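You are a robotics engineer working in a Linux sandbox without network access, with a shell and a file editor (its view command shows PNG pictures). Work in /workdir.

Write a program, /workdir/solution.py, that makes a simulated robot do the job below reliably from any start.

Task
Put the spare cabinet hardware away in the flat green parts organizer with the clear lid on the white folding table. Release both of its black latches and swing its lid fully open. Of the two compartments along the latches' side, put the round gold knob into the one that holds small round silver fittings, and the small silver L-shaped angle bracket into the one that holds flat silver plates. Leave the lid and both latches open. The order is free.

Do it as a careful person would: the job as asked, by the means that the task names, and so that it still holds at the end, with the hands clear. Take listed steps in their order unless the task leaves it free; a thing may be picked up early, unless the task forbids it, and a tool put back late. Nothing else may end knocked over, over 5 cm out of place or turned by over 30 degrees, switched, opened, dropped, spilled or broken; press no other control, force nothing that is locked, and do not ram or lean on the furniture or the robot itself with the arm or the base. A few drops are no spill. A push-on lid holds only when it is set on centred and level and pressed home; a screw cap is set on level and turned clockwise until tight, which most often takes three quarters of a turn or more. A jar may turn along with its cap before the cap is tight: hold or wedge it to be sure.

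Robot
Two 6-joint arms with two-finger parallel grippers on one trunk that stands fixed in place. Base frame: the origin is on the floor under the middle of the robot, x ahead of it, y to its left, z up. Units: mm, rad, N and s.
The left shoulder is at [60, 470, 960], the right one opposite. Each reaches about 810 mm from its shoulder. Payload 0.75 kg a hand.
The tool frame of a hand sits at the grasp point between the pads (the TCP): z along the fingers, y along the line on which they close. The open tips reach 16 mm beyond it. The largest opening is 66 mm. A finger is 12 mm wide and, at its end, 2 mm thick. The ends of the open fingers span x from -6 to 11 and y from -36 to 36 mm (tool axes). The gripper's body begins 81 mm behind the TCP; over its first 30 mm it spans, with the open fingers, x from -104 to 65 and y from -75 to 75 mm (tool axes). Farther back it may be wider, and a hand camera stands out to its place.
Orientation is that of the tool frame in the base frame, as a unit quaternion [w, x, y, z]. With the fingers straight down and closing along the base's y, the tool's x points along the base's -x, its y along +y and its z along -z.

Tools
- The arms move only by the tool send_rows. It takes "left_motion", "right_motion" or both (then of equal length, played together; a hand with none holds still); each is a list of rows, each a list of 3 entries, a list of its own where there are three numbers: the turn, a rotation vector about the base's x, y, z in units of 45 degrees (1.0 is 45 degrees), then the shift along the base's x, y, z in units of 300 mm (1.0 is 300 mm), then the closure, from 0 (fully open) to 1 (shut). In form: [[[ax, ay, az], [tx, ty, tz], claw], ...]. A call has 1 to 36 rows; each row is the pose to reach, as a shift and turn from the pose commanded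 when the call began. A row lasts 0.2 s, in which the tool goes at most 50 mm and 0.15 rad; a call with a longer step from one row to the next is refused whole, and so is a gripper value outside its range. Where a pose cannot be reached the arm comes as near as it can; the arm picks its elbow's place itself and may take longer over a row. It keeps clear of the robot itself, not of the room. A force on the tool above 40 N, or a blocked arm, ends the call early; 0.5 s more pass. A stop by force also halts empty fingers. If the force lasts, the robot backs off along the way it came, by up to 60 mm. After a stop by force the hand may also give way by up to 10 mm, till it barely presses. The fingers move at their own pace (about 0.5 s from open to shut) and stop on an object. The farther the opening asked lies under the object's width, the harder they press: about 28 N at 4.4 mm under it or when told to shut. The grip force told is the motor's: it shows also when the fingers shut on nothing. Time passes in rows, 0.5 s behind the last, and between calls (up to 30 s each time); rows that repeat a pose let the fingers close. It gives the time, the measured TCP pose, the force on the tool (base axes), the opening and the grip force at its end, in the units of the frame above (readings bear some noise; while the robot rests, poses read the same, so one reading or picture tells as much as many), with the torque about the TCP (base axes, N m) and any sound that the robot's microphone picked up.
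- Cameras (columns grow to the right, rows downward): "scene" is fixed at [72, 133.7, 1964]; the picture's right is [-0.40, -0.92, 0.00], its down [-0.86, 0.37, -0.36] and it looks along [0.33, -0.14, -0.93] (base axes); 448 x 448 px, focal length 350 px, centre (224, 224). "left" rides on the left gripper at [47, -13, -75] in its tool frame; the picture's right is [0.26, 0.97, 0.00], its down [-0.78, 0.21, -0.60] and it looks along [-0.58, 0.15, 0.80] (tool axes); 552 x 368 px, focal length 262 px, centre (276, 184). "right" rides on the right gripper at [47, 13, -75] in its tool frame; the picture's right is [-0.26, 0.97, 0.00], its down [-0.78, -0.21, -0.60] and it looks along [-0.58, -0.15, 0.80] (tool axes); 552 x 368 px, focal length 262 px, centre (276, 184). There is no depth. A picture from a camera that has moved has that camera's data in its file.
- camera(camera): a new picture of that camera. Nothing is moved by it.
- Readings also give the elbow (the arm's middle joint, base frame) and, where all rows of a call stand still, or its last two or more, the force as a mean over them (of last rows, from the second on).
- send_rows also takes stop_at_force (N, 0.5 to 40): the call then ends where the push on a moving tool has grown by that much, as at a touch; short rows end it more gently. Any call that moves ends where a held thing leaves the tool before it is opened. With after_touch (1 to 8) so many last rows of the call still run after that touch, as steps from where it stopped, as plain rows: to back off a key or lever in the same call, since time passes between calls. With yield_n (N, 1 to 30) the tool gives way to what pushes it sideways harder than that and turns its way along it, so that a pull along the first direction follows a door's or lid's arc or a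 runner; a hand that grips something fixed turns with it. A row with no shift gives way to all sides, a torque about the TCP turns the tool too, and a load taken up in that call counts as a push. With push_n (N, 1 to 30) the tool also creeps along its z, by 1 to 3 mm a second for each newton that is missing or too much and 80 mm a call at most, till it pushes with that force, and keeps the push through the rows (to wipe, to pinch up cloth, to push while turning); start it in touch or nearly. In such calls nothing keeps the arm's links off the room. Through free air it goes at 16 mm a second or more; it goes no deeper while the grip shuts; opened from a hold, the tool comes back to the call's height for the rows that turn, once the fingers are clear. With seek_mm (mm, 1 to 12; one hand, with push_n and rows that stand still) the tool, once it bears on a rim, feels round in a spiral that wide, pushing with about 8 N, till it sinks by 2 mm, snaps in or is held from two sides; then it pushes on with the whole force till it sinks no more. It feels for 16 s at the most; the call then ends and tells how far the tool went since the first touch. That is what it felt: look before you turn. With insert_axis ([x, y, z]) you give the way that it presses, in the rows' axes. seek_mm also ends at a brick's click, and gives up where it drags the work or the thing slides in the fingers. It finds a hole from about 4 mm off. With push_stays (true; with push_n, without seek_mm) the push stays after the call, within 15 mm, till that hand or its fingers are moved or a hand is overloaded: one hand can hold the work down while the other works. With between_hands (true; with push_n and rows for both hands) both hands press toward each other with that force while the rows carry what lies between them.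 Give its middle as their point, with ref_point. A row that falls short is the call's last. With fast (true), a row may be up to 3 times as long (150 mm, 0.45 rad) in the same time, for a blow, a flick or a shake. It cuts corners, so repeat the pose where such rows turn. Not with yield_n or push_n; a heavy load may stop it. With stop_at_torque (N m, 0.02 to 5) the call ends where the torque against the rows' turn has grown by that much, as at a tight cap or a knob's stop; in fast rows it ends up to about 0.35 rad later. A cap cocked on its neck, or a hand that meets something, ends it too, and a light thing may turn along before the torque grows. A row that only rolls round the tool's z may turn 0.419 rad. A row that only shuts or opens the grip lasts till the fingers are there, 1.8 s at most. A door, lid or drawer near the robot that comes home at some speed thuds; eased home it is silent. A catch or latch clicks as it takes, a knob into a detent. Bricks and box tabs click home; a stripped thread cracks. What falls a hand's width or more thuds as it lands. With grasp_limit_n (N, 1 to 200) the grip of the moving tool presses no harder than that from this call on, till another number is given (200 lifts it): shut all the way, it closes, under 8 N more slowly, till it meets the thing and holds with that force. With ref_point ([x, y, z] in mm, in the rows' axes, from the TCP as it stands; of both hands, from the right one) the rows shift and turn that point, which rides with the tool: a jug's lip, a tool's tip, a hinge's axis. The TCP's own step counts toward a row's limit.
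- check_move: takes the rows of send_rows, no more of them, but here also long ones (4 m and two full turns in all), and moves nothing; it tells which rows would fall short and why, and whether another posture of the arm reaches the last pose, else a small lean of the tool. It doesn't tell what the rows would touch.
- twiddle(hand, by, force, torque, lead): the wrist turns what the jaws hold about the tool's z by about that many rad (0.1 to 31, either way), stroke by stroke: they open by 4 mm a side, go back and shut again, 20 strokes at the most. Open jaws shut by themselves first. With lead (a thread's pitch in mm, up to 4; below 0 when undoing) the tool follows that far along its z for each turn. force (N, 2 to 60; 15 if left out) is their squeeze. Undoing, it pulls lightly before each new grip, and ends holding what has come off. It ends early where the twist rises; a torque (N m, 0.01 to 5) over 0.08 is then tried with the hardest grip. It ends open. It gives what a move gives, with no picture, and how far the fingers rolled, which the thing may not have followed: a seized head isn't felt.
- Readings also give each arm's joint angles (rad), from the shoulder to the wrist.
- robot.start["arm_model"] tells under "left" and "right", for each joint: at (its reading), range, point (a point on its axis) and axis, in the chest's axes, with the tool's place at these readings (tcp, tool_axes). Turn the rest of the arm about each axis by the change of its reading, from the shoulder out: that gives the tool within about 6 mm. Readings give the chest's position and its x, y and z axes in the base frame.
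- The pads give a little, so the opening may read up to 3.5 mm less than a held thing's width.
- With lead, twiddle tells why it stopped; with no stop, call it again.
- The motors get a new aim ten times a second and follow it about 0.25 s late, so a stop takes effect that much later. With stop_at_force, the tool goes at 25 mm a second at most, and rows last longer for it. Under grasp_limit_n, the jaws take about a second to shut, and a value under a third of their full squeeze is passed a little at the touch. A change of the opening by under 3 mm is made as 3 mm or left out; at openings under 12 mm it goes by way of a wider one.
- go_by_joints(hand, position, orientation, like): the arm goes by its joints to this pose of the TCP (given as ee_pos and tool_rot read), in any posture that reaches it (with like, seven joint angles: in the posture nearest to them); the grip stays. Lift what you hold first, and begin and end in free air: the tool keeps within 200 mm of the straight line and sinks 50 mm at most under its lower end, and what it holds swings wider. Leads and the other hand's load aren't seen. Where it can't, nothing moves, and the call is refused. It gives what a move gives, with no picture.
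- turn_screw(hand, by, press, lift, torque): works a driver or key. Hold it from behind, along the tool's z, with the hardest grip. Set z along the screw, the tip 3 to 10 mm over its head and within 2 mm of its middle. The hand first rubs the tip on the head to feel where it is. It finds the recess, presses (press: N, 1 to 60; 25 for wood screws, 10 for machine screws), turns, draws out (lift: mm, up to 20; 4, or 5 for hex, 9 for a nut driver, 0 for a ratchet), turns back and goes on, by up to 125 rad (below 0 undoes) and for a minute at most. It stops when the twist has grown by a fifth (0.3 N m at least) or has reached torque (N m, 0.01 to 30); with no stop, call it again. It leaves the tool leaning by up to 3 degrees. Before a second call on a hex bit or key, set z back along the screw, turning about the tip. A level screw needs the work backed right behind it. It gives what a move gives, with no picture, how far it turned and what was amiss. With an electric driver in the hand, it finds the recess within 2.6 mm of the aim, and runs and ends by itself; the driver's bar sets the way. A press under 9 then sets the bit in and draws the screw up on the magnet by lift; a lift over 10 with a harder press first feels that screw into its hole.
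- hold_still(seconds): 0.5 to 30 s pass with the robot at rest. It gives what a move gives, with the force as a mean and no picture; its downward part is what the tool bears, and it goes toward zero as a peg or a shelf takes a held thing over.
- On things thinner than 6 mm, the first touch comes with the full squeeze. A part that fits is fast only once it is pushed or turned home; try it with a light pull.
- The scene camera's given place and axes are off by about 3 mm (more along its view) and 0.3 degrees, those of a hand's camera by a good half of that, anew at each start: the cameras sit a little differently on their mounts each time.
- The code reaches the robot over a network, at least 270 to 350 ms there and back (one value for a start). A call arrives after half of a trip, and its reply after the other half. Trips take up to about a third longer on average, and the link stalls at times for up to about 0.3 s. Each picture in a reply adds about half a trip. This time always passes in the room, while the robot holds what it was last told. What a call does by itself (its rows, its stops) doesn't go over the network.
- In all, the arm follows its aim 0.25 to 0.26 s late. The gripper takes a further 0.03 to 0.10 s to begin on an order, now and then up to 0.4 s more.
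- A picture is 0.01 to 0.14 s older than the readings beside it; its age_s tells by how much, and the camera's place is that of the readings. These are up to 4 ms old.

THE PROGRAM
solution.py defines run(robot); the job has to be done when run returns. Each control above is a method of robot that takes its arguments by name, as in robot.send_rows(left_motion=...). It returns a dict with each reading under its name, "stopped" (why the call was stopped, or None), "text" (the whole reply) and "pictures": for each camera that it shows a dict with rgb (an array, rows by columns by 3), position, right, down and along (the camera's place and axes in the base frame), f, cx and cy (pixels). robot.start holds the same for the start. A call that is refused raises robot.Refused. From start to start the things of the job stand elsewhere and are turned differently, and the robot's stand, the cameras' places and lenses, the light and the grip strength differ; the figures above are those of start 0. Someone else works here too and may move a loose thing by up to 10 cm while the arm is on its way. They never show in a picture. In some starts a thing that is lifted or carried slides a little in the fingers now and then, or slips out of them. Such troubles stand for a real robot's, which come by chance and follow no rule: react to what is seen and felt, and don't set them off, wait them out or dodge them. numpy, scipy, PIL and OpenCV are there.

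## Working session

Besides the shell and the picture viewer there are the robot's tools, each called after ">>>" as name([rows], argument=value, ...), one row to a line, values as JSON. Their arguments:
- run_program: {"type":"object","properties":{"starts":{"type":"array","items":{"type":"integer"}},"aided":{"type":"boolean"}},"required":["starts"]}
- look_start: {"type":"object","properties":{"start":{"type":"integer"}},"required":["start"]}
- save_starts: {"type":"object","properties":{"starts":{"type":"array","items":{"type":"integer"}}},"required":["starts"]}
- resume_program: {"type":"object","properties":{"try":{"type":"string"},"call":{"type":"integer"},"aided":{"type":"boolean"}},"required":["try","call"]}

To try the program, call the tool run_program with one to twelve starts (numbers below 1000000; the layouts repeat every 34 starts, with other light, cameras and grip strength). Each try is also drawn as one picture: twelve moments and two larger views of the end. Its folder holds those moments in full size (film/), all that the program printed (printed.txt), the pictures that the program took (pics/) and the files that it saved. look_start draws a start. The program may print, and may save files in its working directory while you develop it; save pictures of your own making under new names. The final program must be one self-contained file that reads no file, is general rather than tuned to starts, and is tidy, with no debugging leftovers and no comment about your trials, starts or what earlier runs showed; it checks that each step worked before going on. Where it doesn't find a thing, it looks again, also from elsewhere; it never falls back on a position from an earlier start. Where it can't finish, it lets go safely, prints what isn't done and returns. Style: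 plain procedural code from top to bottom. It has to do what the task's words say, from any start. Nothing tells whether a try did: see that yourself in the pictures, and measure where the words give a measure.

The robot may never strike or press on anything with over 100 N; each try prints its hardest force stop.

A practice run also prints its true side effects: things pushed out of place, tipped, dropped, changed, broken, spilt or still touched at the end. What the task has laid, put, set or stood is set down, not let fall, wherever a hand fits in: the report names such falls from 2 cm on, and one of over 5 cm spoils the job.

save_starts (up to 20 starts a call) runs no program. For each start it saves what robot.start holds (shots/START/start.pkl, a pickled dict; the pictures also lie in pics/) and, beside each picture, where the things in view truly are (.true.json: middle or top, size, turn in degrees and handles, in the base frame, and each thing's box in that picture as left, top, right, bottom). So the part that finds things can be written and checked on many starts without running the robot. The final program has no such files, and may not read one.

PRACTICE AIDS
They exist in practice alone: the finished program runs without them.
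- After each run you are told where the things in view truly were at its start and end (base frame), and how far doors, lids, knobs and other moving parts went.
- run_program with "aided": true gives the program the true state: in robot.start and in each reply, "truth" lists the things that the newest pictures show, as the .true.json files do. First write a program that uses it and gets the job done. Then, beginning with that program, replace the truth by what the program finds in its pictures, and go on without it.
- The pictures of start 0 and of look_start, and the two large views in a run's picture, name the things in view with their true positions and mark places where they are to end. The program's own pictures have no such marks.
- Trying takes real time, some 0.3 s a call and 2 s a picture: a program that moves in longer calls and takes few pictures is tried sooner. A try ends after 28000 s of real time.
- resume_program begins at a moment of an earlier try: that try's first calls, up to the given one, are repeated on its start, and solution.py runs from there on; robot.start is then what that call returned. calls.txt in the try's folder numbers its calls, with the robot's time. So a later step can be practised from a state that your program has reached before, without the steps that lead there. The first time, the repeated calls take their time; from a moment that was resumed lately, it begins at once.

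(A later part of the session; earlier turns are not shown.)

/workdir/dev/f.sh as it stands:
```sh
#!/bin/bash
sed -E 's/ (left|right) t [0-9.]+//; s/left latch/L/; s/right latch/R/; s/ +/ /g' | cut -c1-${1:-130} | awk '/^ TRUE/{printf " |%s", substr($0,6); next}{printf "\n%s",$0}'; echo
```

>>> run_program(starts=[5103,5115,5123,5125,5133,5108,5120,5122,5124,5113], aided=true)

```text
start 5103: the program ran to its end; ended at 819 s after 405 calls; force stops 0; side effects: none; picture: runs/091_start5103/film.png
truly, at the start (base frame, mm): organizer left latch middle [600.0, -196.0, 957.0], turned to 0.0 degrees (shut 0.0, open 60.0); organizer right latch middle [518.0, -96.0, 957.0], turned to 0.0 degrees (shut 0.0, open 60.0); organizer lid middle [437.0, -246.0, 970.0], turned to -0.0 degrees (shut 0.0, open 105.0); brass cabinet knob middle [444.0, 15.0, 893.0], turned -28.0 degrees; organizer's front right compartment top [458.0, -155.0, 884.0], turned 131.0 degrees; angle bracket middle [345.0, 3.0, 900.0], turned -180.0 degrees; organizer's front left compartment top [531.0, -243.0, 884.0], turned 131.0 degrees; impact driver middle [430.0, -500.0, 1018.0], turned 10.0 degrees; impact driver chuck middle [509.0, -486.0, 1071.0], turned to 0.0 degrees (shut 0.0, open 360.0); impact driver battery middle [435.0, -499.0, 908.0], turned 10.0 degrees; door damper middle [390.0, -364.0, 891.0], turned 131.0 degrees; plinth clip pack middle [450.0, 390.0, 896.0], turned 0.0 degrees; impact driver battery release catch middle [494.0, -489.0, 908.0], turned to -0.0 degrees (shut 0.0, open 14.0); green parts cup middle [370.0, 260.0, 935.0], turned -90.0 degrees; fluted dowel middle [330.0, -291.0, 889.0], turned 134.0 degrees; door damper middle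 [439.0, -324.0, 891.0], turned 133.0 degrees
truly, at the end (base frame, mm): organizer left latch middle [590.0, -157.0, 941.0], turned to 60.0 degrees (shut 0.0, open 60.0); organizer right latch middle [491.0, -73.0, 944.0], turned to 53.0 degrees (shut 0.0, open 60.0); organizer lid middle [419.0, -254.0, 970.0], turned to -0.0 degrees (shut 0.0, open 105.0); brass cabinet knob middle [643.0, -339.0, 893.0], turned 6.0 degrees; organizer's front right compartment top [425.0, -161.0, 884.0], turned 141.0 degrees; angle bracket middle [345.0, 3.0, 900.0], turned -180.0 degrees; impact driver middle [430.0, -500.0, 1018.0], turned 10.0 degrees; impact driver chuck middle [509.0, -486.0, 1071.0], turned to 0.0 degrees (shut 0.0, open 360.0); twist drill bit middle [350.0, -670.0, 884.0], turned -90.0 degrees; impact driver battery middle [435.0, -499.0, 908.0], turned 10.0 degrees; door damper middle [394.0, -376.0, 891.0], turned 141.0 degrees; impact driver battery release catch middle [494.0, -489.0, 908.0], turned to -0.0 degrees (shut 0.0, open 14.0); plinth clip pack middle [450.0, 390.0, 896.0], turned 0.0 degrees; door damper middle [436.0, -329.0, 891.0], turned 143.0 degrees; green parts cup middle [370.0, 260.0, 935.0], turned -90.0 degrees; water bottle middle [600.0, -690.0, 1001.0], turned -90.0 degrees
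truly, parts that move: organizer left latch turns from 0 (shut) to 60 (open) degrees: 0 at the start, 0 to 60 on the way, 60 at the end; organizer right latch turns from 0 (shut) to 60 (open) degrees: 0 at the start, 0 to 53 on the way, 53 at the end; organizer lid turns from 0 (shut) to 105 (open) degrees: -0 at the start, -0 to -0 on the way, -0 at the end; impact driver chuck turns from 0 (shut) to 360 (open) degrees: 0 at the start, 0 to 0 on the way, 0 at the end; impact driver battery release catch turns from 0 (shut) to 14 (open) degrees: -0 at the start, -0 to -0 on the way, -0 at the end; impact driver direction switch slides from 0 (shut) to 7 (open) mm: 0 at the start, 0 to 0 on the way, 0 at the end
Setback: the knob isn't found.
Setback: the knob isn't found.
Setback: the knob isn't found.
Setback: the knob isn't found.
Not done: the knob isn't put away.
Not done: the bracket isn't put away.
Not done: the lid isn't fully open.
cpu 96 t 816

start 5115: the program ran to its end; ended at 538 s after 282 calls; force stops 0; side effects: none; picture: runs/091_start5115/film.png
truly, at the start (base frame, mm): organizer left latch middle [268.0, 3.0, 957.0], turned to 0.0 degrees (shut 0.0, open 60.0); organizer right latch middle [233.0, -122.0, 957.0], turned to 0.0 degrees (shut 0.0, open 60.0); organizer lid middle [402.0, -102.0, 970.0], turned to -0.0 degrees (shut 0.0, open 105.0); brass cabinet knob middle [291.0, 154.0, 893.0], turned -67.0 degrees; organizer's front right compartment top [315.0, -137.0, 884.0], turned -104.0 degrees; angle bracket middle [264.0, 217.0, 900.0], turned 174.0 degrees; impact driver middle [380.0, -350.0, 1018.0], turned 10.0 degrees; impact driver chuck middle [459.0, -336.0, 1071.0], turned to 0.0 degrees (shut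 0.0, open 360.0); green parts cup middle [320.0, 410.0, 935.0], turned -90.0 degrees; lid middle [550.0, -540.0, 1120.0], turned -90.0 degrees; cam fitting middle [305.0, 425.0, 890.0], turned -95.0 degrees; cam fitting middle [335.0, 425.0, 890.0], turned -93.0 degrees; cam fitting middle [304.0, 396.0, 890.0], turned -88.0 degrees; twist drill bit middle [300.0, -520.0, 884.0], turned -90.0 degrees; cam fitting middle [336.0, 394.0, 890.0], turned -93.0 degrees; plinth clip pack middle [400.0, 540.0, 896.0], turned 0.0 degrees
truly, at the end (base frame, mm): organizer left latch middle [282.0, 4.0, 941.0], turned to 60.0 degrees (shut 0.0, open 60.0); organizer right latch middle [249.0, -122.0, 941.0], turned to 60.0 degrees (shut 0.0, open 60.0); organizer lid middle [652.0, -159.0, 1107.0], turned to 103.2 degrees (shut 0.0, open 105.0); brass cabinet knob middle [364.0, -135.0, 897.0], turned -46.0 degrees; organizer's front right compartment top [359.0, -142.0, 884.0], turned -103.0 degrees; angle bracket middle [389.0, -20.0, 907.0], turned 12.0 degrees; organizer's front left compartment top [387.0, -32.0, 884.0], turned -103.0 degrees; impact driver middle [380.0, -350.0, 1018.0], turned 10.0 degrees; twist drill bit middle [300.0, -520.0, 884.0], turned -90.0 degrees; green parts cup middle [320.0, 410.0, 935.0], turned -90.0 degrees; lid middle [550.0, -540.0, 1120.0], turned -90.0 degrees; plinth clip pack middle [400.0, 540.0, 896.0], turned 0.0 degrees; impact driver chuck middle [459.0, -336.0, 1071.0], turned to 0.0 degrees (shut 0.0, open 360.0); water bottle middle [550.0, -540.0, 1001.0], turned -90.0 degrees; impact driver battery middle [385.0, -349.0, 908.0], turned 10.0 degrees; carpenter pencil middle [317.0, 330.0, 883.0], turned 0.0 degrees
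truly, parts that move: organizer left latch turns from 0 (shut) to 60 (open) degrees: 0 at the start, 0 to 60 on the way, 60 at the end; organizer right latch turns from 0 (shut) to 60 (open) degrees: 0 at the start, 0 to 60 on the way, 60 at the end; organizer lid turns from 0 (shut) to 105 (open) degrees: -0 at the start, -0 to 103.2 on the way, 103.2 at the end; impact driver chuck turns from 0 (shut) to 360 (open) degrees: 0 at the start, 0 to 0 on the way, 0 at the end; impact driver direction switch slides from 0 (shut) to 7 (open) mm: 0 at the start, 0 to 0 on the way, 0 at the end; blue drill direction switch slides from 0 (shut) to 7 (open) mm: 0 at the start, 0 to 0 on the way, 0 at the end; impact driver trigger slides from 0 (shut) to 8 (open) mm: -0 at the start, -0 to -0 on the way, -0 at the end; impact driver battery release catch turns from 0 (shut) to 14 (open) degrees: -0 at the start, -0 to -0 on the way, -0 at the end
Setback: the bracket can't be picked up.
cpu 167 t 533

start 5123: the program ran to its end; ended at 362 s after 210 calls; force stops 0; side effects: none; picture: runs/091_start5123/film.png
truly, at the start (base frame, mm): organizer left latch middle [209.0, -91.0, 957.0], turned to 0.0 degrees (shut 0.0, open 60.0); organizer right latch middle [223.0, -220.0, 957.0], turned to 0.0 degrees (shut 0.0, open 60.0); organizer lid middle [373.0, -138.0, 970.0], turned to -0.0 degrees (shut 0.0, open 105.0); brass cabinet knob middle [407.0, 74.0, 893.0], turned -51.0 degrees; angle bracket middle [273.0, 60.0, 900.0], turned -145.0 degrees; organizer's front left compartment top [293.0, -90.0, 884.0], turned -82.0 degrees; impact driver middle [380.0, -450.0, 1018.0], turned 10.0 degrees; impact driver chuck middle [459.0, -436.0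, 1071.0], turned to 0.0 degrees (shut 0.0, open 360.0); impact driver battery middle [385.0, -449.0, 908.0], turned 10.0 degrees; green parts cup middle [320.0, 310.0, 935.0], turned -90.0 degrees; plinth clip pack middle [400.0, 440.0, 896.0], turned 0.0 degrees; cam fitting middle [305.0, 325.0, 890.0], turned -95.0 degrees; lid middle [550.0, -640.0, 1120.0], turned -90.0 degrees; cam fitting middle [335.0, 325.0, 890.0], turned -93.0 degrees; twist drill bit middle [300.0, -620.0, 884.0], turned -90.0 degrees; cam fitting middle [304.0, 296.0, 890.0], turned -88.0 degrees
truly, at the end (base frame, mm): organizer left latch middle [206.0, -82.0, 941.0], turned to 60.0 degrees (shut 0.0, open 60.0); organizer right latch middle [217.0, -211.0, 941.0], turned to 60.0 degrees (shut 0.0, open 60.0); organizer lid middle [614.0, -113.0, 1105.0], turned to 105.0 degrees (shut 0.0, open 105.0); brass cabinet knob middle [324.0, -193.0, 897.0], turned 27.0 degrees; organizer's front right compartment top [328.0, -194.0, 884.0], turned -83.0 degrees; angle bracket middle [322.0, -63.0, 909.0], turned 3.0 degrees; organizer's front left compartment top [318.0, -80.0, 884.0], turned -83.0 degrees; impact driver middle [380.0, -450.0, 1018.0], turned 10.0 degrees; impact driver chuck middle [459.0, -436.0, 1071.0], turned to 0.0 degrees (shut 0.0, open 360.0); twist drill bit middle [300.0, -620.0, 884.0], turned -90.0 degrees; lid middle [550.0, -640.0, 1120.0], turned -90.0 degrees; impact driver battery middle [385.0, -449.0, 908.0], turned 10.0 degrees; plinth clip pack middle [400.0, 440.0, 896.0], turned 0.0 degrees; green parts cup middle [320.0, 310.0, 935.0], turned -90.0 degrees; water bottle middle [550.0, -640.0, 1001.0], turned -90.0 degrees; cam fitting middle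 [335.0, 325.0, 890.0], turned -93.0 degrees
truly, parts that move: organizer left latch turns from 0 (shut) to 60 (open) degrees: 0 at the start, 0 to 60 on the way, 60 at the end; organizer right latch turns from 0 (shut) to 60 (open) degrees: 0 at the start, 0 to 60 on the way, 60 at the end; organizer lid turns from 0 (shut) to 105 (open) degrees: -0 at the start, -0 to 105 on the way, 105 at the end; impact driver chuck turns from 0 (shut) to 360 (open) degrees: 0 at the start, 0 to 0 on the way, 0 at the end; impact driver direction switch slides from 0 (shut) to 7 (open) mm: 0 at the start, 0 to 0 on the way, 0 at the end; impact driver trigger slides from 0 (shut) to 8 (open) mm: -0 at the start, -0 to -0 on the way, -0 at the end; impact driver battery release catch turns from 0 (shut) to 14 (open) degrees: -0 at the start, -0 to -0 on the way, -0 at the end
cpu 70 t 357

start 5125: the program ran to its end; ended at 527 s after 352 calls; force stops 3, the hardest at 44 N; side effects: none; picture: runs/091_start5125/film.png
truly, at the start (base frame, mm): organizer left latch middle [233.0, -51.0, 957.0], turned to 0.0 degrees (shut 0.0, open 60.0); organizer right latch middle [231.0, -181.0, 957.0], turned to 0.0 degrees (shut 0.0, open 60.0); organizer lid middle [390.0, -119.0, 970.0], turned to -0.0 degrees (shut 0.0, open 105.0); brass cabinet knob middle [405.0, 52.0, 893.0], turned -142.0 degrees; organizer's front right compartment top [315.0, -175.0, 884.0], turned -89.0 degrees; angle bracket middle [312.0, 73.0, 900.0], turned 115.0 degrees; organizer's front left compartment top [317.0, -61.0, 884.0], turned -89.0 degrees; impact driver middle [380.0, -450.0, 1018.0], turned 10.0 degrees; impact driver chuck middle [459.0, -436.0, 1071.0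], turned to 0.0 degrees (shut 0.0, open 360.0); impact driver battery middle [385.0, -449.0, 908.0], turned 10.0 degrees; plinth clip pack middle [400.0, 440.0, 896.0], turned 0.0 degrees; green parts cup middle [320.0, 310.0, 935.0], turned -90.0 degrees; lid middle [550.0, -640.0, 1120.0], turned -90.0 degrees; cam fitting middle [335.0, 325.0, 890.0], turned -93.0 degrees; twist drill bit middle [300.0, -620.0, 884.0], turned -90.0 degrees; cam fitting middle [336.0, 294.0, 890.0], turned -93.0 degrees
truly, at the end (base frame, mm): organizer left latch middle [226.0, -62.0, 941.0], turned to 60.0 degrees (shut 0.0, open 60.0); organizer right latch middle [229.0, -192.0, 941.0], turned to 60.0 degrees (shut 0.0, open 60.0); organizer lid middle [631.0, -120.0, 1105.0], turned to 105.0 degrees (shut 0.0, open 105.0); brass cabinet knob middle [344.0, -182.0, 897.0], turned -123.0 degrees; organizer's front right compartment top [340.0, -182.0, 884.0], turned -87.0 degrees; angle bracket middle [336.0, -52.0, 907.0], turned 0.0 degrees; organizer's front left compartment top [338.0, -68.0, 884.0], turned -87.0 degrees; impact driver middle [380.0, -450.0, 1018.0], turned 10.0 degrees; impact driver chuck middle [459.0, -436.0, 1071.0], turned to 0.0 degrees (shut 0.0, open 360.0); twist drill bit middle [300.0, -620.0, 884.0], turned -90.0 degrees; lid middle [550.0, -640.0, 1120.0], turned -90.0 degrees; impact driver battery middle [385.0, -449.0, 908.0], turned 10.0 degrees; plinth clip pack middle [400.0, 440.0, 896.0], turned 0.0 degrees; green parts cup middle [320.0, 310.0, 935.0], turned -90.0 degrees; water bottle middle [550.0, -640.0, 1001.0], turned -90.0 degrees; cam fitting middle [335.0, 325.0, 890.0], turned -93.0 degrees
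truly, parts that move: organizer left latch turns from 0 (shut) to 60 (open) degrees: 0 at the start, 0 to 60 on the way, 60 at the end; organizer right latch turns from 0 (shut) to 60 (open) degrees: 0 at the start, 0 to 60 on the way, 60 at the end; organizer lid turns from 0 (shut) to 105 (open) degrees: -0 at the start, -0 to 105 on the way, 105 at the end; impact driver chuck turns from 0 (shut) to 360 (open) degrees: 0 at the start, 0 to 0 on the way, 0 at the end; impact driver battery release catch turns from 0 (shut) to 14 (open) degrees: -0 at the start, -0 to -0 on the way, -0 at the end; blue drill direction switch slides from 0 (shut) to 7 (open) mm: 0 at the start, 0 to 0 on the way, 0 at the end; impact driver direction switch slides from 0 (shut) to 7 (open) mm: 0 at the start, 0 to 0 on the way, 0 at the end; impact driver trigger slides from 0 (shut) to 8 (open) mm: -0 at the start, -0 to -0 on the way, -0 at the end
cpu 71 t 522

start 5133: the program ran to its end; ended at 465 s after 247 calls; force stops 0; side effects: none; picture: runs/091_start5133/film.png
truly, at the start (base frame, mm): organizer left latch middle [216.0, -57.0, 957.0], turned to 0.0 degrees (shut 0.0, open 60.0); organizer right latch middle [215.0, -187.0, 957.0], turned to 0.0 degrees (shut 0.0, open 60.0); organizer lid middle [373.0, -123.0, 970.0], turned to -0.0 degrees (shut 0.0, open 105.0); brass cabinet knob middle [360.0, 90.0, 893.0], turned 70.0 degrees; organizer's front right compartment top [299.0, -179.0, 884.0], turned -89.0 degrees; angle bracket middle [297.0, 46.0, 900.0], turned -91.0 degrees; impact driver middle [380.0, -400.0, 1018.0], turned 10.0 degrees; impact driver chuck middle [459.0, -386.0, 1071.0], turned to 0.0 degrees (shut 0.0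, open 360.0); green parts cup middle [320.0, 360.0, 935.0], turned -90.0 degrees; impact driver battery middle [385.0, -399.0, 908.0], turned 10.0 degrees; lid middle [550.0, -590.0, 1120.0], turned -90.0 degrees; plinth clip pack middle [400.0, 490.0, 896.0], turned 0.0 degrees; cam fitting middle [305.0, 375.0, 890.0], turned -95.0 degrees; cam fitting middle [335.0, 375.0, 890.0], turned -93.0 degrees; twist drill bit middle [300.0, -570.0, 884.0], turned -90.0 degrees; cam fitting middle [304.0, 346.0, 890.0], turned -88.0 degrees
truly, at the end (base frame, mm): organizer left latch middle [202.0, -53.0, 941.0], turned to 60.0 degrees (shut 0.0, open 60.0); organizer right latch middle [200.0, -183.0, 941.0], turned to 60.0 degrees (shut 0.0, open 60.0); organizer lid middle [605.0, -124.0, 1105.0], turned to 105.0 degrees (shut 0.0, open 105.0); brass cabinet knob middle [316.0, -157.0, 897.0], turned 92.0 degrees; organizer's front right compartment top [311.0, -176.0, 884.0], turned -89.0 degrees; angle bracket middle [315.0, -61.0, 906.0], turned -11.0 degrees; organizer's front left compartment top [313.0, -62.0, 884.0], turned -89.0 degrees; impact driver middle [380.0, -400.0, 1018.0], turned 10.0 degrees; impact driver direction switch middle [391.0, -402.0, 1039.0], slid to 0.0 (shut 0.0, open 7.0); impact driver chuck middle [459.0, -386.0, 1071.0], turned to 0.0 degrees (shut 0.0, open 360.0); twist drill bit middle [300.0, -570.0, 884.0], turned -90.0 degrees; lid middle [550.0, -590.0, 1120.0], turned -90.0 degrees; green parts cup middle [320.0, 360.0, 935.0], turned -90.0 degrees; plinth clip pack middle [400.0, 490.0, 896.0], turned 0.0 degrees; impact driver battery middle [385.0, -399.0, 908.0], turned 10.0 degrees; water bottle middle [550.0,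 -590.0, 1001.0], turned -90.0 degrees
truly, parts that move: organizer left latch turns from 0 (shut) to 60 (open) degrees: 0 at the start, 0 to 60 on the way, 60 at the end; organizer right latch turns from 0 (shut) to 60 (open) degrees: 0 at the start, 0 to 60 on the way, 60 at the end; organizer lid turns from 0 (shut) to 105 (open) degrees: -0 at the start, -0 to 105 on the way, 105 at the end; impact driver chuck turns from 0 (shut) to 360 (open) degrees: 0 at the start, 0 to 0 on the way, 0 at the end; impact driver direction switch slides from 0 (shut) to 7 (open) mm: 0 at the start, 0 to 0 on the way, 0 at the end; impact driver battery release catch turns from 0 (shut) to 14 (open) degrees: -0 at the start, -0 to -0 on the way, -0 at the end; blue drill direction switch slides from 0 (shut) to 7 (open) mm: 0 at the start, 0 to 0 on the way, 0 at the end; impact driver trigger slides from 0 (shut) to 8 (open) mm: -0 at the start, -0 to -0 on the way, -0 at the end
cpu 112 t 462

start 5108: the program ran to its end; ended at 611 s after 330 calls; force stops 0; side effects: none; picture: runs/091_start5108/film.png
truly, at the start (base frame, mm): organizer left latch middle [402.0, -182.0, 957.0], turned to 0.0 degrees (shut 0.0, open 60.0); organizer right latch middle [529.0, -206.0, 957.0], turned to 0.0 degrees (shut 0.0, open 60.0); organizer lid middle [494.0, -39.0, 970.0], turned to -0.0 degrees (shut 0.0, open 105.0); brass cabinet knob middle [385.0, 214.0, 893.0], turned -7.0 degrees; organizer's front right compartment top [537.0, -122.0, 884.0], turned -9.0 degrees; angle bracket middle [331.0, 214.0, 900.0], turned -58.0 degrees; organizer's front left compartment top [425.0, -101.0, 884.0], turned -9.0 degrees; green parts cup middle [370.0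, 460.0, 935.0], turned -90.0 degrees; impact driver middle [430.0, -300.0, 1018.0], turned 10.0 degrees; cam fitting middle [355.0, 475.0, 890.0], turned -95.0 degrees; cam fitting middle [354.0, 446.0, 890.0], turned -88.0 degrees; twist drill bit middle [350.0, -470.0, 884.0], turned -90.0 degrees; cam fitting middle [385.0, 475.0, 890.0], turned -93.0 degrees; cam fitting middle [386.0, 444.0, 890.0], turned -93.0 degrees; impact driver chuck middle [509.0, -286.0, 1071.0], turned to 0.0 degrees (shut 0.0, open 360.0); carpenter pencil middle [367.0, 380.0, 883.0], turned 0.0 degrees
truly, at the end (base frame, mm): organizer left latch middle [328.0, -141.0, 941.0], turned to 60.0 degrees (shut 0.0, open 60.0); organizer right latch middle [441.0, -206.0, 941.0], turned to 60.0 degrees (shut 0.0, open 60.0); organizer lid middle [585.0, 177.0, 1105.0], turned to 105.0 degrees (shut 0.0, open 105.0); brass cabinet knob middle [488.0, -107.0, 897.0], turned 69.0 degrees; organizer's front right compartment top [490.0, -105.0, 884.0], turned -28.0 degrees; angle bracket middle [394.0, -54.0, 909.0], turned -129.0 degrees; organizer's front left compartment top [391.0, -48.0, 884.0], turned -28.0 degrees; green parts cup middle [370.0, 460.0, 935.0], turned -90.0 degrees; cam fitting middle [355.0, 475.0, 890.0], turned -95.0 degrees; twist drill bit middle [350.0, -470.0, 884.0], turned -90.0 degrees; cam fitting middle [354.0, 446.0, 890.0], turned -88.0 degrees; cam fitting middle [385.0, 475.0, 890.0], turned -93.0 degrees; cam fitting middle [386.0, 444.0, 890.0], turned -93.0 degrees; impact driver middle [430.0, -300.0, 1018.0], turned 10.0 degrees; carpenter pencil middle [367.0, 380.0, 883.0], turned 0.0 degrees; impact driver chuck middle [509.0, -286.0, 1071.0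], turned to 0.0 degrees (shut 0.0, open 360.0)
truly, parts that move: organizer left latch turns from 0 (shut) to 60 (open) degrees: 0 at the start, 0 to 60 on the way, 60 at the end; organizer right latch turns from 0 (shut) to 60 (open) degrees: 0 at the start, 0 to 60 on the way, 60 at the end; organizer lid turns from 0 (shut) to 105 (open) degrees: -0 at the start, -0 to 105 on the way, 105 at the end; impact driver chuck turns from 0 (shut) to 360 (open) degrees: 0 at the start, 0 to 0 on the way, 0 at the end; impact driver battery release catch turns from 0 (shut) to 14 (open) degrees: -0 at the start, -0 to -0 on the way, -0 at the end; impact driver direction switch slides from 0 (shut) to 7 (open) mm: 0 at the start, 0 to 0 on the way, 0 at the end; impact driver trigger slides from 0 (shut) to 8 (open) mm: -0 at the start, -0 to -0 on the way, -0 at the end
cpu 128 t 604

start 5120: the program ran to its end; ended at 453 s after 250 calls; force stops 0; side effects: none; picture: runs/091_start5120/film.png
truly, at the start (base frame, mm): organizer left latch middle [245.0, -102.0, 957.0], turned to 0.0 degrees (shut 0.0, open 60.0); organizer right latch middle [248.0, -232.0, 957.0], turned to 0.0 degrees (shut 0.0, open 60.0); organizer lid middle [404.0, -164.0, 970.0], turned to -0.0 degrees (shut 0.0, open 105.0); brass cabinet knob middle [401.0, 67.0, 893.0], turned 91.0 degrees; organizer's front right compartment top [331.0, -222.0, 884.0], turned -87.0 degrees; angle bracket middle [307.0, 60.0, 900.0], turned 80.0 degrees; impact driver middle [380.0, -450.0, 1018.0], turned 10.0 degrees; impact driver chuck middle [459.0, -436.0, 1071.0], turned to 0.0 degrees (shut 0.0, open 360.0); impact driver battery middle [385.0, -449.0, 908.0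], turned 10.0 degrees; plinth clip pack middle [400.0, 440.0, 896.0], turned 0.0 degrees; green parts cup middle [320.0, 310.0, 935.0], turned -90.0 degrees; impact driver battery release catch middle [444.0, -439.0, 908.0], turned to -0.0 degrees (shut 0.0, open 14.0); lid middle [550.0, -640.0, 1120.0], turned -90.0 degrees; cam fitting middle [305.0, 325.0, 890.0], turned -95.0 degrees; cam fitting middle [335.0, 325.0, 890.0], turned -93.0 degrees; twist drill bit middle [300.0, -620.0, 884.0], turned -90.0 degrees
truly, at the end (base frame, mm): organizer left latch middle [249.0, -92.0, 941.0], turned to 60.0 degrees (shut 0.0, open 60.0); organizer right latch middle [253.0, -222.0, 941.0], turned to 60.0 degrees (shut 0.0, open 60.0); organizer lid middle [655.0, -143.0, 1105.0], turned to 105.0 degrees (shut 0.0, open 105.0); brass cabinet knob middle [368.0, -189.0, 897.0], turned 124.0 degrees; organizer's front right compartment top [364.0, -210.0, 884.0], turned -86.0 degrees; angle bracket middle [356.0, -96.0, 908.0], turned 14.0 degrees; organizer's front left compartment top [360.0, -97.0, 884.0], turned -86.0 degrees; impact driver middle [380.0, -450.0, 1018.0], turned 10.0 degrees; twist drill bit middle [300.0, -620.0, 884.0], turned -90.0 degrees; lid middle [550.0, -640.0, 1120.0], turned -90.0 degrees; impact driver battery middle [385.0, -449.0, 908.0], turned 10.0 degrees; plinth clip pack middle [400.0, 440.0, 896.0], turned 0.0 degrees; impact driver battery release catch middle [444.0, -439.0, 908.0], turned to -0.0 degrees (shut 0.0, open 14.0); green parts cup middle [320.0, 310.0, 935.0], turned -90.0 degrees; water bottle middle [550.0, -640.0, 1001.0], turned -90.0 degrees; cam fitting middle [305.0, 325.0, 890.0], turned -95.0 degrees
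truly, parts that move: organizer left latch turns from 0 (shut) to 60 (open) degrees: 0 at the start, 0 to 60 on the way, 60 at the end; organizer right latch turns from 0 (shut) to 60 (open) degrees: 0 at the start, 0 to 60 on the way, 60 at the end; organizer lid turns from 0 (shut) to 105 (open) degrees: -0 at the start, -0 to 105 on the way, 105 at the end; impact driver chuck turns from 0 (shut) to 360 (open) degrees: 0 at the start, 0 to 0 on the way, 0 at the end; impact driver battery release catch turns from 0 (shut) to 14 (open) degrees: -0 at the start, -0 to -0 on the way, -0 at the end; impact driver direction switch slides from 0 (shut) to 7 (open) mm: 0 at the start, 0 to 0 on the way, 0 at the end; impact driver trigger slides from 0 (shut) to 8 (open) mm: -0 at the start, -0 to -0 on the way, -0 at the end
cpu 107 t 448

start 5122: the program ran to its end; ended at 627 s after 343 calls; force stops 0; side effects: none; picture: runs/091_start5122/film.png
truly, at the start (base frame, mm): organizer left latch middle [459.0, -210.0, 957.0], turned to 0.0 degrees (shut 0.0, open 60.0); organizer right latch middle [588.0, -192.0, 957.0], turned to 0.0 degrees (shut 0.0, open 60.0); organizer lid middle [501.0, -45.0, 970.0], turned to -0.0 degrees (shut 0.0, open 105.0); brass cabinet knob middle [544.0, 229.0, 893.0], turned -97.0 degrees; angle bracket middle [431.0, 207.0, 900.0], turned -24.0 degrees; organizer's front left compartment top [455.0, -126.0, 884.0], turned 10.0 degrees; green parts cup middle [470.0, 460.0, 935.0], turned -90.0 degrees; impact driver middle [530.0, -300.0, 1018.0], turned 10.0 degrees; twist drill bit middle [450.0, -470.0, 884.0], turned -90.0 degrees; cam fitting middle [485.0, 475.0, 890.0], turned -93.0 degrees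; cam fitting middle [486.0, 444.0, 890.0], turned -93.0 degrees; carpenter pencil middle [467.0, 380.0, 883.0], turned 0.0 degrees; impact driver chuck middle [609.0, -286.0, 1071.0], turned to 0.0 degrees (shut 0.0, open 360.0); cup hinge middle [500.0, 300.0, 888.0], turned -30.0 degrees; impact driver battery middle [535.0, -299.0, 908.0], turned 10.0 degrees; plinth clip pack middle [550.0, 590.0, 896.0], turned 0.0 degrees
truly, at the end (base frame, mm): organizer left latch middle [394.0, -189.0, 941.0], turned to 60.0 degrees (shut 0.0, open 60.0); organizer right latch middle [522.0, -215.0, 941.0], turned to 60.0 degrees (shut 0.0, open 60.0); organizer lid middle [540.0, 193.0, 1105.0], turned to 105.0 degrees (shut 0.0, open 105.0); brass cabinet knob middle [536.0, -105.0, 897.0], turned 82.0 degrees; organizer's front right compartment top [536.0, -105.0, 884.0], turned -10.0 degrees; angle bracket middle [423.0, -81.0, 907.0], turned -115.0 degrees; organizer's front left compartment top [425.0, -82.0, 884.0], turned -10.0 degrees; green parts cup middle [470.0, 460.0, 935.0], turned -90.0 degrees; twist drill bit middle [450.0, -470.0, 884.0], turned -90.0 degrees; impact driver middle [530.0, -300.0, 1018.0], turned 10.0 degrees; carpenter pencil middle [468.0, 380.0, 883.0], turned 0.0 degrees; plinth clip pack middle [550.0, 590.0, 896.0], turned 0.0 degrees
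truly, parts that move: organizer left latch turns from 0 (shut) to 60 (open) degrees: 0 at the start, 0 to 60 on the way, 60 at the end; organizer right latch turns from 0 (shut) to 60 (open) degrees: 0 at the start, 0 to 60 on the way, 60 at the end; organizer lid turns from 0 (shut) to 105 (open) degrees: -0 at the start, -0 to 105 on the way, 105 at the end; impact driver chuck turns from 0 (shut) to 360 (open) degrees: 0 at the start, 0 to 0 on the way, 0 at the end; impact driver battery release catch turns from 0 (shut) to 14 (open) degrees: -0 at the start, -0 to -0 on the way, -0 at the end; impact driver direction switch slides from 0 (shut) to 7 (open) mm: 0 at the start, 0 to 0 on the way, 0 at the end; impact driver trigger slides from 0 (shut) to 8 (open) mm: -0 at the start, -0 to -0 on the way, -0 at the end; open hinge carton front flap turns from 0 (shut) to 120 (open) degrees: 61.9 at the start, 61.9 to 61.9 on the way, 61.9 at the end
cpu 118 t 621

start 5124: the program ran to its end; ended at 436 s after 204 calls; force stops 0; side effects: knob brass on the floor; knob brass was dropped, not set down; brass cabinet knob was let fall 98 cm into its place; picture: runs/091_start5124/film.png
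truly, at the start (base frame, mm): organizer left latch middle [445.0, -142.0, 957.0], turned to 0.0 degrees (shut 0.0, open 60.0); organizer right latch middle [575.0, -130.0, 957.0], turned to 0.0 degrees (shut 0.0, open 60.0); organizer lid middle [495.0, 21.0, 970.0], turned to -0.0 degrees (shut 0.0, open 105.0); brass cabinet knob middle [496.0, 242.0, 893.0], turned 1.0 degrees; angle bracket middle [372.0, 261.0, 900.0], turned 149.0 degrees; organizer's front left compartment top [445.0, -58.0, 884.0], turned 7.0 degrees; green parts cup middle [420.0, 510.0, 935.0], turned -90.0 degrees; twist drill bit middle [400.0, -420.0, 884.0], turned -90.0 degrees; cam fitting middle [436.0, 494.0, 890.0], turned -93.0 degrees; carpenter pencil middle [417.0, 430.0, 883.0], turned 0.0 degrees; cam fitting middle [435.0, 525.0, 890.0], turned -93.0 degrees; impact driver middle [480.0, -250.0, 1018.0], turned 10.0 degrees; impact driver direction switch middle [491.0, -252.0, 1039.0], slid to 0.0 (shut 0.0, open 7.0); cup hinge middle [450.0, 350.0, 888.0], turned -30.0 degrees; impact driver chuck middle [559.0, -236.0, 1071.0], turned to 0.0 degrees (shut 0.0, open 360.0); plinth clip pack middle [500.0, 640.0, 896.0], turned 0.0 degrees
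truly, at the end (base frame, mm): organizer left latch middle [445.0, -142.0, 957.0], turned to 0.0 degrees (shut 0.0, open 60.0); organizer right latch middle [575.0, -130.0, 957.0], turned to 0.0 degrees (shut 0.0, open 60.0); organizer lid middle [495.0, 21.0, 970.0], turned to -0.0 degrees (shut 0.0, open 105.0); angle bracket middle [372.0, 261.0, 900.0], turned 149.0 degrees; organizer's front left compartment top [445.0, -58.0, 884.0], turned 7.0 degrees; green parts cup middle [420.0, 510.0, 935.0], turned -90.0 degrees; cam fitting middle [405.0, 525.0, 890.0], turned -95.0 degrees; cam fitting middle [435.0, 525.0, 890.0], turned -93.0 degrees; twist drill bit middle [400.0, -420.0, 884.0], turned -90.0 degrees; carpenter pencil middle [417.0, 430.0, 883.0], turned 0.0 degrees; plinth clip pack middle [500.0, 640.0, 896.0], turned 0.0 degrees; impact driver middle [480.0, -250.0, 1018.0], turned 10.0 degrees; cup hinge middle [450.0, 350.0, 888.0], turned -30.0 degrees
truly, parts that move: organizer left latch turns from 0 (shut) to 60 (open) degrees: 0 at the start, 0 to 0 on the way, 0 at the end; organizer right latch turns from 0 (shut) to 60 (open) degrees: 0 at the start, 0 to 0 on the way, 0 at the end; organizer lid turns from 0 (shut) to 105 (open) degrees: -0 at the start, -0 to -0 on the way, -0 at the end; impact driver direction switch slides from 0 (shut) to 7 (open) mm: 0 at the start, 0 to 0 on the way, 0 at the end; impact driver chuck turns from 0 (shut) to 360 (open) degrees: 0 at the start, 0 to 0 on the way, 0 at the end; impact driver battery release catch turns from 0 (shut) to 14 (open) degrees: -0 at the start, -0 to -0 on the way, -0 at the end; impact driver trigger slides from 0 (shut) to 8 (open) mm: -0 at the start, -0 to -0 on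 the way, -0 at the end; blue drill direction switch slides from 0 (shut) to 7 (open) mm: 0 at the start, 0 to 0 on the way, 0 at the end
Setback: the knob isn't found.
Setback: the knob isn't found.
Setback: the knob isn't found.
Setback: the knob isn't found.
Not done: the knob isn't put away.
Not done: the bracket isn't put away.
Not done: a latch isn't open.
Not done: a latch isn't open.
Not done: the lid isn't fully open.
cpu 87 t 435

start 5113: the program ran to its end; ended at 590 s after 297 calls; force stops 0; side effects: none; picture: runs/091_start5113/film.png
truly, at the start (base frame, mm): organizer left latch middle [454.0, -182.0, 957.0], turned to 0.0 degrees (shut 0.0, open 60.0); organizer right latch middle [584.0, -189.0, 957.0], turned to 0.0 degrees (shut 0.0, open 60.0); organizer lid middle [528.0, -28.0, 970.0], turned to -0.0 degrees (shut 0.0, open 105.0); brass cabinet knob middle [443.0, 190.0, 893.0], turned 149.0 degrees; angle bracket middle [376.0, 189.0, 900.0], turned -51.0 degrees; green parts cup middle [370.0, 460.0, 935.0], turned -90.0 degrees; impact driver middle [430.0, -300.0, 1018.0], turned 10.0 degrees; cam fitting middle [355.0, 475.0, 890.0], turned -95.0 degrees; cam fitting middle [354.0, 446.0, 890.0], turned -88.0 degrees; twist drill bit middle [350.0, -470.0, 884.0], turned -90.0 degrees; cam fitting middle [385.0, 475.0, 890.0], turned -93.0 degrees; cam fitting middle [386.0, 444.0, 890.0], turned -93.0 degrees; impact driver chuck middle [509.0, -286.0, 1071.0], turned to 0.0 degrees (shut 0.0, open 360.0); carpenter pencil middle [367.0, 380.0, 883.0], turned 0.0 degrees; lid middle [600.0, -490.0, 1120.0], turned -90.0 degrees; plinth clip pack middle [450.0, 590.0, 896.0], turned 0.0 degrees
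truly, at the end (base frame, mm): organizer left latch middle [371.0, -159.0, 941.0], turned to 60.0 degrees (shut 0.0, open 60.0); organizer right latch middle [489.0, -213.0, 941.0], turned to 60.0 degrees (shut 0.0, open 60.0); organizer lid middle [597.0, 181.0, 1105.0], turned to 105.0 degrees (shut 0.0, open 105.0); brass cabinet knob middle [544.0, -116.0, 897.0], turned -153.0 degrees; organizer's front right compartment top [528.0, -108.0, 884.0], turned -22.0 degrees; angle bracket middle [424.0, -65.0, 905.0], turned -117.0 degrees; organizer's front left compartment top [424.0, -61.0, 884.0], turned -22.0 degrees; green parts cup middle [370.0, 460.0, 935.0], turned -90.0 degrees; twist drill bit middle [350.0, -470.0, 884.0], turned -90.0 degrees; plinth clip pack middle [450.0, 590.0, 896.0], turned 0.0 degrees; impact driver middle [430.0, -300.0, 1018.0], turned 10.0 degrees; lid middle [600.0, -490.0, 1120.0], turned -90.0 degrees; carpenter pencil middle [367.0, 380.0, 883.0], turned 0.0 degrees; impact driver chuck middle [509.0, -286.0, 1071.0], turned to 0.0 degrees (shut 0.0, open 360.0); water bottle middle [600.0, -490.0, 1001.0], turned -90.0 degrees; cup hinge middle [400.0, 300.0, 888.0], turned -30.0 degrees
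truly, parts that move: organizer left latch turns from 0 (shut) to 60 (open) degrees: 0 at the start, 0 to 60 on the way, 60 at the end; organizer right latch turns from 0 (shut) to 60 (open) degrees: 0 at the start, 0 to 60 on the way, 60 at the end; organizer lid turns from 0 (shut) to 105 (open) degrees: -0 at the start, -0 to 105 on the way, 105 at the end; impact driver chuck turns from 0 (shut) to 360 (open) degrees: 0 at the start, 0 to 0 on the way, 0 at the end; impact driver battery release catch turns from 0 (shut) to 14 (open) degrees: -0 at the start, -0 to -0 on the way, -0 at the end; impact driver direction switch slides from 0 (shut) to 7 (open) mm: 0 at the start, 0 to 0 on the way, 0 at the end; impact driver trigger slides from 0 (shut) to 8 (open) mm: -0 at the start, -0 to -0 on the way, -0 at the end
cpu 146 t 584
```

```bash
cd /workdir; echo 5124; grep -v "^ *File\|~~~\|\^\^" runs/091_start5124/log.txt | dev/f.sh 170 | sed -n '6,48p'; echo; echo 5103;  grep -v "^ *File\|~~~\|\^\^" runs/091_start5103/log.txt | dev/f.sh 150 | grep -v "^ sight\|^open\|^set\|^pressed\|^lean\|^leave\|^shut\|angles\|above" | sed -n '4,78p'
```

```text
5124
 silver 0.57 0.06
 above 0.77 [ 0. 0. -0.1 -0.5]
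 spot knob [494.3 247.4 880. 0.3] 446.85 
 spot bracket [369.7 268.7 880. 2.6] 438.57 
 best pose 124.34 [ -7.6 -60.8 0. ] -22.00
 delivery knob 200
 above 0.77 [-0. -0. 0. -0.5]
 sight right [0.86] [ 0.3 -0.3 -0.2 -0.2 -0.1 0.3 -0.4 0.4 0.2 0.1 -0.1 0.2]
 better place knob 83.12 [ 496. -423. 880.] [8.1 8.1 8.1 8.1 8.1 8.1 8.1 8.1]
 carry knob left 12.25 24.00 [409.8 19.7 975. 0.3]
 sight left [0.87] [ 0.3 0.3 0.3 0.5 -0.1 -0.7 -0.3 0.4 -0.5 0. -0.1 -0.1]
 spot knob [489.7 253.4 880. 0.1] 546.07 
 spot knob [489.7 253.7 880. -0.6] 452.26 
at thing tip [-224.8 13.2 882.6] F [-0.1, -0.6, 2.9] w 56.0 
gripped tip [-224.9 12.1 881.8] F [-3.4, 2.6, 3.2] w 23.0 
 sight left [0.34] [ 0.2 -0.4 -0.3 0.7 -0.5 0.2 0.2 0. 0.2 -0.2 -0. 0. ]
put tip [ -2.3 -86.4 1017.9] F [-1.1, 2.4, -0.2] w 0.0 stopped in row 2 (left hand): the held thing left the tool; the commanded pose is now the measured one 
 LOST knob [ 404.7 24.5 1032.6] | L 0 R 0 lid -0 moved [0. 0.] 0.0
 above 0.78 [-0. 0. -0. -0.4]
 spot knob [ 200. -720. 880. 0.] -1000000.00 
 spot knob [ 200. -720. 880. 0.] -1000000.00 
 spot knob [ 200. -720. 880. 0.] -1000000.00 
 spot knob [ 200. -720. 880. 0.] -1000000.00 
 spot knob [ 200. -720. 880. 0.] -1000000.00 
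 spot knob [ 200. -720. 880. 0.] -1000000.00 
 spot knob [ 200. -720. 880. 0.] -1000000.00 
 spot knob [ 200. -720. 880. 0.] -1000000.00 
 spot knob [ 200. -720. 880. 0.] -1000000.00 
 spot knob [ 200. -720. 880. 0.] -1000000.00 
 spot knob [624.6 329.1 880. 0.3] 0.00 
 spot knob [ 200. -720. 880. 0.] -1000000.00 
 spot knob [ 200. -720. 880. 0.] -1000000.00 
 spot knob [ 200. -720. 880. 0.] -1000000.00 
 spot knob [509.7 -46.9 975. 0. ] -200.59 
 spot knob [ 200. -720. 880. 0.] -1000000.00 
 spot knob [ 200. -720. 880. 0.] -1000000.00 
 spot knob [ 200. -720. 880. 0.] -1000000.00 
 spot knob [623.4 354.3 880. -0.4] -296.59 
 spot knob [ 200. -720. 880. 0.] -1000000.00 
 spot knob [ 200. -720. 880. 0.] -1000000.00 
 spot knob [ 200. -720. 880. 0.] -1000000.00 
 spot knob [655.8 320.8 880. -0.2] -64.11 
 spot knob [ 200. -720. 880. 0.] -1000000.00 

5103
 spot knob [446.3 19.6 880. -0.1] 52.35 
 spot knob [ 200. -720. 880. 0.] -1000000.00 
 spot knob [ 200. -720. 880. 0.] -1000000.00 
 spot knob [ 200. -720. 880. 0.] -1000000.00 
 spot knob [ 200. -720. 880. 0.] -1000000.00 
 spot knob [ 200. -720. 880. 0.] -1000000.00 
 spot knob [448.9 5.1 880. 0.7] 480.95 
 spot bracket [336.3 6.1 880. 2.8] 156.75 
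 spot bracket [ 200. -720. 880. 0.] -1000000.00 
 spot bracket [340.3 -2.8 880. 3.2] 468.55 
 best pose 116.23 [-5. 32.5 0. ] 56.00
 delivery knob 200
 better place knob 47.34 [ 638. -342. 880.] [16.3 16.3 16.3 16.3 16.3 16.3 16.3 16.3]
 carry knob right 34.70 24.00 [ 638. -342. 880. 1.6]
 spot knob [433.8 18.6 880. 0.4] 618.02 
 carry knob right 32.27 24.00 [ 638. -342. 880. 1.3]
 spot knob [433.9 18.3 880. -0.5] 522.63 
 spot knob [432.9 17.7 880. -0.2] 459.18 
at thing tip [169.4 210.5 888. ] F [-14.7, -19.7, -0.7] w 56.0 
gripped tip [171. 211. 888.2] F [-15.2, -21.5, 0.0] w 29.5 
put tip [ 97. -195.3 887.2] F [9.5, -0.8, 11.1] w 29.5  | L 0 R 0 lid -0 moved [0. 0.] 0.0
 spot knob [ 200. -720. 880. 0.] -1000000.00 
 spot knob [ 200. -720. 880. 0.] -1000000.00 
The knob isn't seen where it was set down.
 delivery knob 16.28
 delivery bracket 24.54
 slide left [-5.3 32.6 0. ] 56.16
 leg [-2.4 14.5 54.5]
drag tip [124.2 90.1 973.7] F [14.7, 12.7, 11.9] w 0.0 
dragged tip [ 72.5 147.6 975.6] F [16.4, 11.6, 16.1] w 0.0 
 slide left [22.9 -7.6 0. ] 42.36
 leg [13.5 -4.5 54.5]
drag tip [-125.2 -89.3 972.7] F [-2.3, -0.5, 10.2] w 0.0 
dragged tip [ -62.6 -139.3 972.2] F [-24.1, -7.0, 14.7] w 0.0 
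 slide left [-20.1 26.4 0. ] 33.77
 leg [-14.9 19.6 54.5]
drag tip [125.4 90.8 972.7] F [11.4, 11.0, 13.3] w 0.0 
dragged tip [ 61.3 152.6 974.1] F [15.8, 12.3, 16.9] w 0.0 
 slide left [ 17.1 -17.9 0. ] 19.54
 leg [ 17.1 -17.9 42.6]
drag tip [-126.3 -89.1 973.8] F [-4.4, -1.6, 9.9] w 0.0 
dragged tip [ -74.2 -146.5 973.9] F [-10.4, -12.2, 16.7] w 0.0 
 slide left [-14.6 20.1 0. ] 9.93
 leg [-14.6 20.1 21.7]
drag tip [ 72.9 89.4 971. ] F [9.0, 9.2, 16.1] w 0.0 
dragged tip [ 42.7 120.6 971.8] F [14.1, 14.5, 16.4] w 0.0 
 slide left [ 3.3 -5.5 0. ] 3.35
 leg [ 3.3 -5.5 7.3]
drag tip [-101.3 -90.3 971.8] F [18.0, 5.2, 14.1] w 0.0 
dragged tip [ -94.2 -101.6 971.5] F [-20.4, -10.8, 10.1] w 0.0 
 slide left [1.1 2.2 0. ] 1.23
 spread 1 right 2.50 7.00
 latch 1 30.00
 spread 1 right 1.76 8.60
in tip [164.3 66.2 964.5] F [9.6, 14.0, 3.9] w 0.0 
pried tip [176.3 65.1 964.9] F [-10.1, -17.6, -5.3] w 24.0  | L 0 R 53 lid -0 moved [-2.1 24. ] 56.5 | L 0 R 53 lid -0 moved [-2.1 24. ] 56.5
 latch 1 60.00
 spread -1 right 13.99 25.90
 latch -1 30.00
 spread -1 right 10.62 21.14
in tip [162.9 -64.6 966.2] F [16.8, 19.7, 5.9] w 0.0 
pried tip [174.2 -65.5 966.2] F [-15.1, -19.6, -5.1] w 24.0  | L 45 R 53 lid -0 moved [-10. 15.3] 55.3 | L 45 R 53 lid -0 moved [-10.6 14.6] 55.3
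 latch -1 50.00
 spread -1 right 8.67 21.14
in tip [174.9 -64.6 954.4] F [11.0, 13.4, 3.3] w 0.0 
pried tip [177.1 -65.4 955.8] F [-16.8, -20.3, -0.8] w 24.0  | L 60 R 53 lid -0 moved [-13.4 8.9] 55.9 | L 60 R 53 lid -0 moved [-13.4 8.9] 55.9
 latch -1 60.00
 spot knob [ 200. -720. 880. 0.] -1000000.00 
 spot knob [ 200. -720. 880. 0.] -1000000.00 
 spot knob [ 200. -720. 880. 0.] -1000000.00 
 spot knob [ 200. -720. 880. 0.] -1000000.00 
 spot knob [ 200. -720. 880. 0.] -1000000.00 
 spot knob [ 200. -720. 880. 0.] -1000000.00 
 spot knob [ 200. -720. 880. 0.] -1000000.00 
 spot knob [ 200. -720. 880. 0.] -1000000.00 
```

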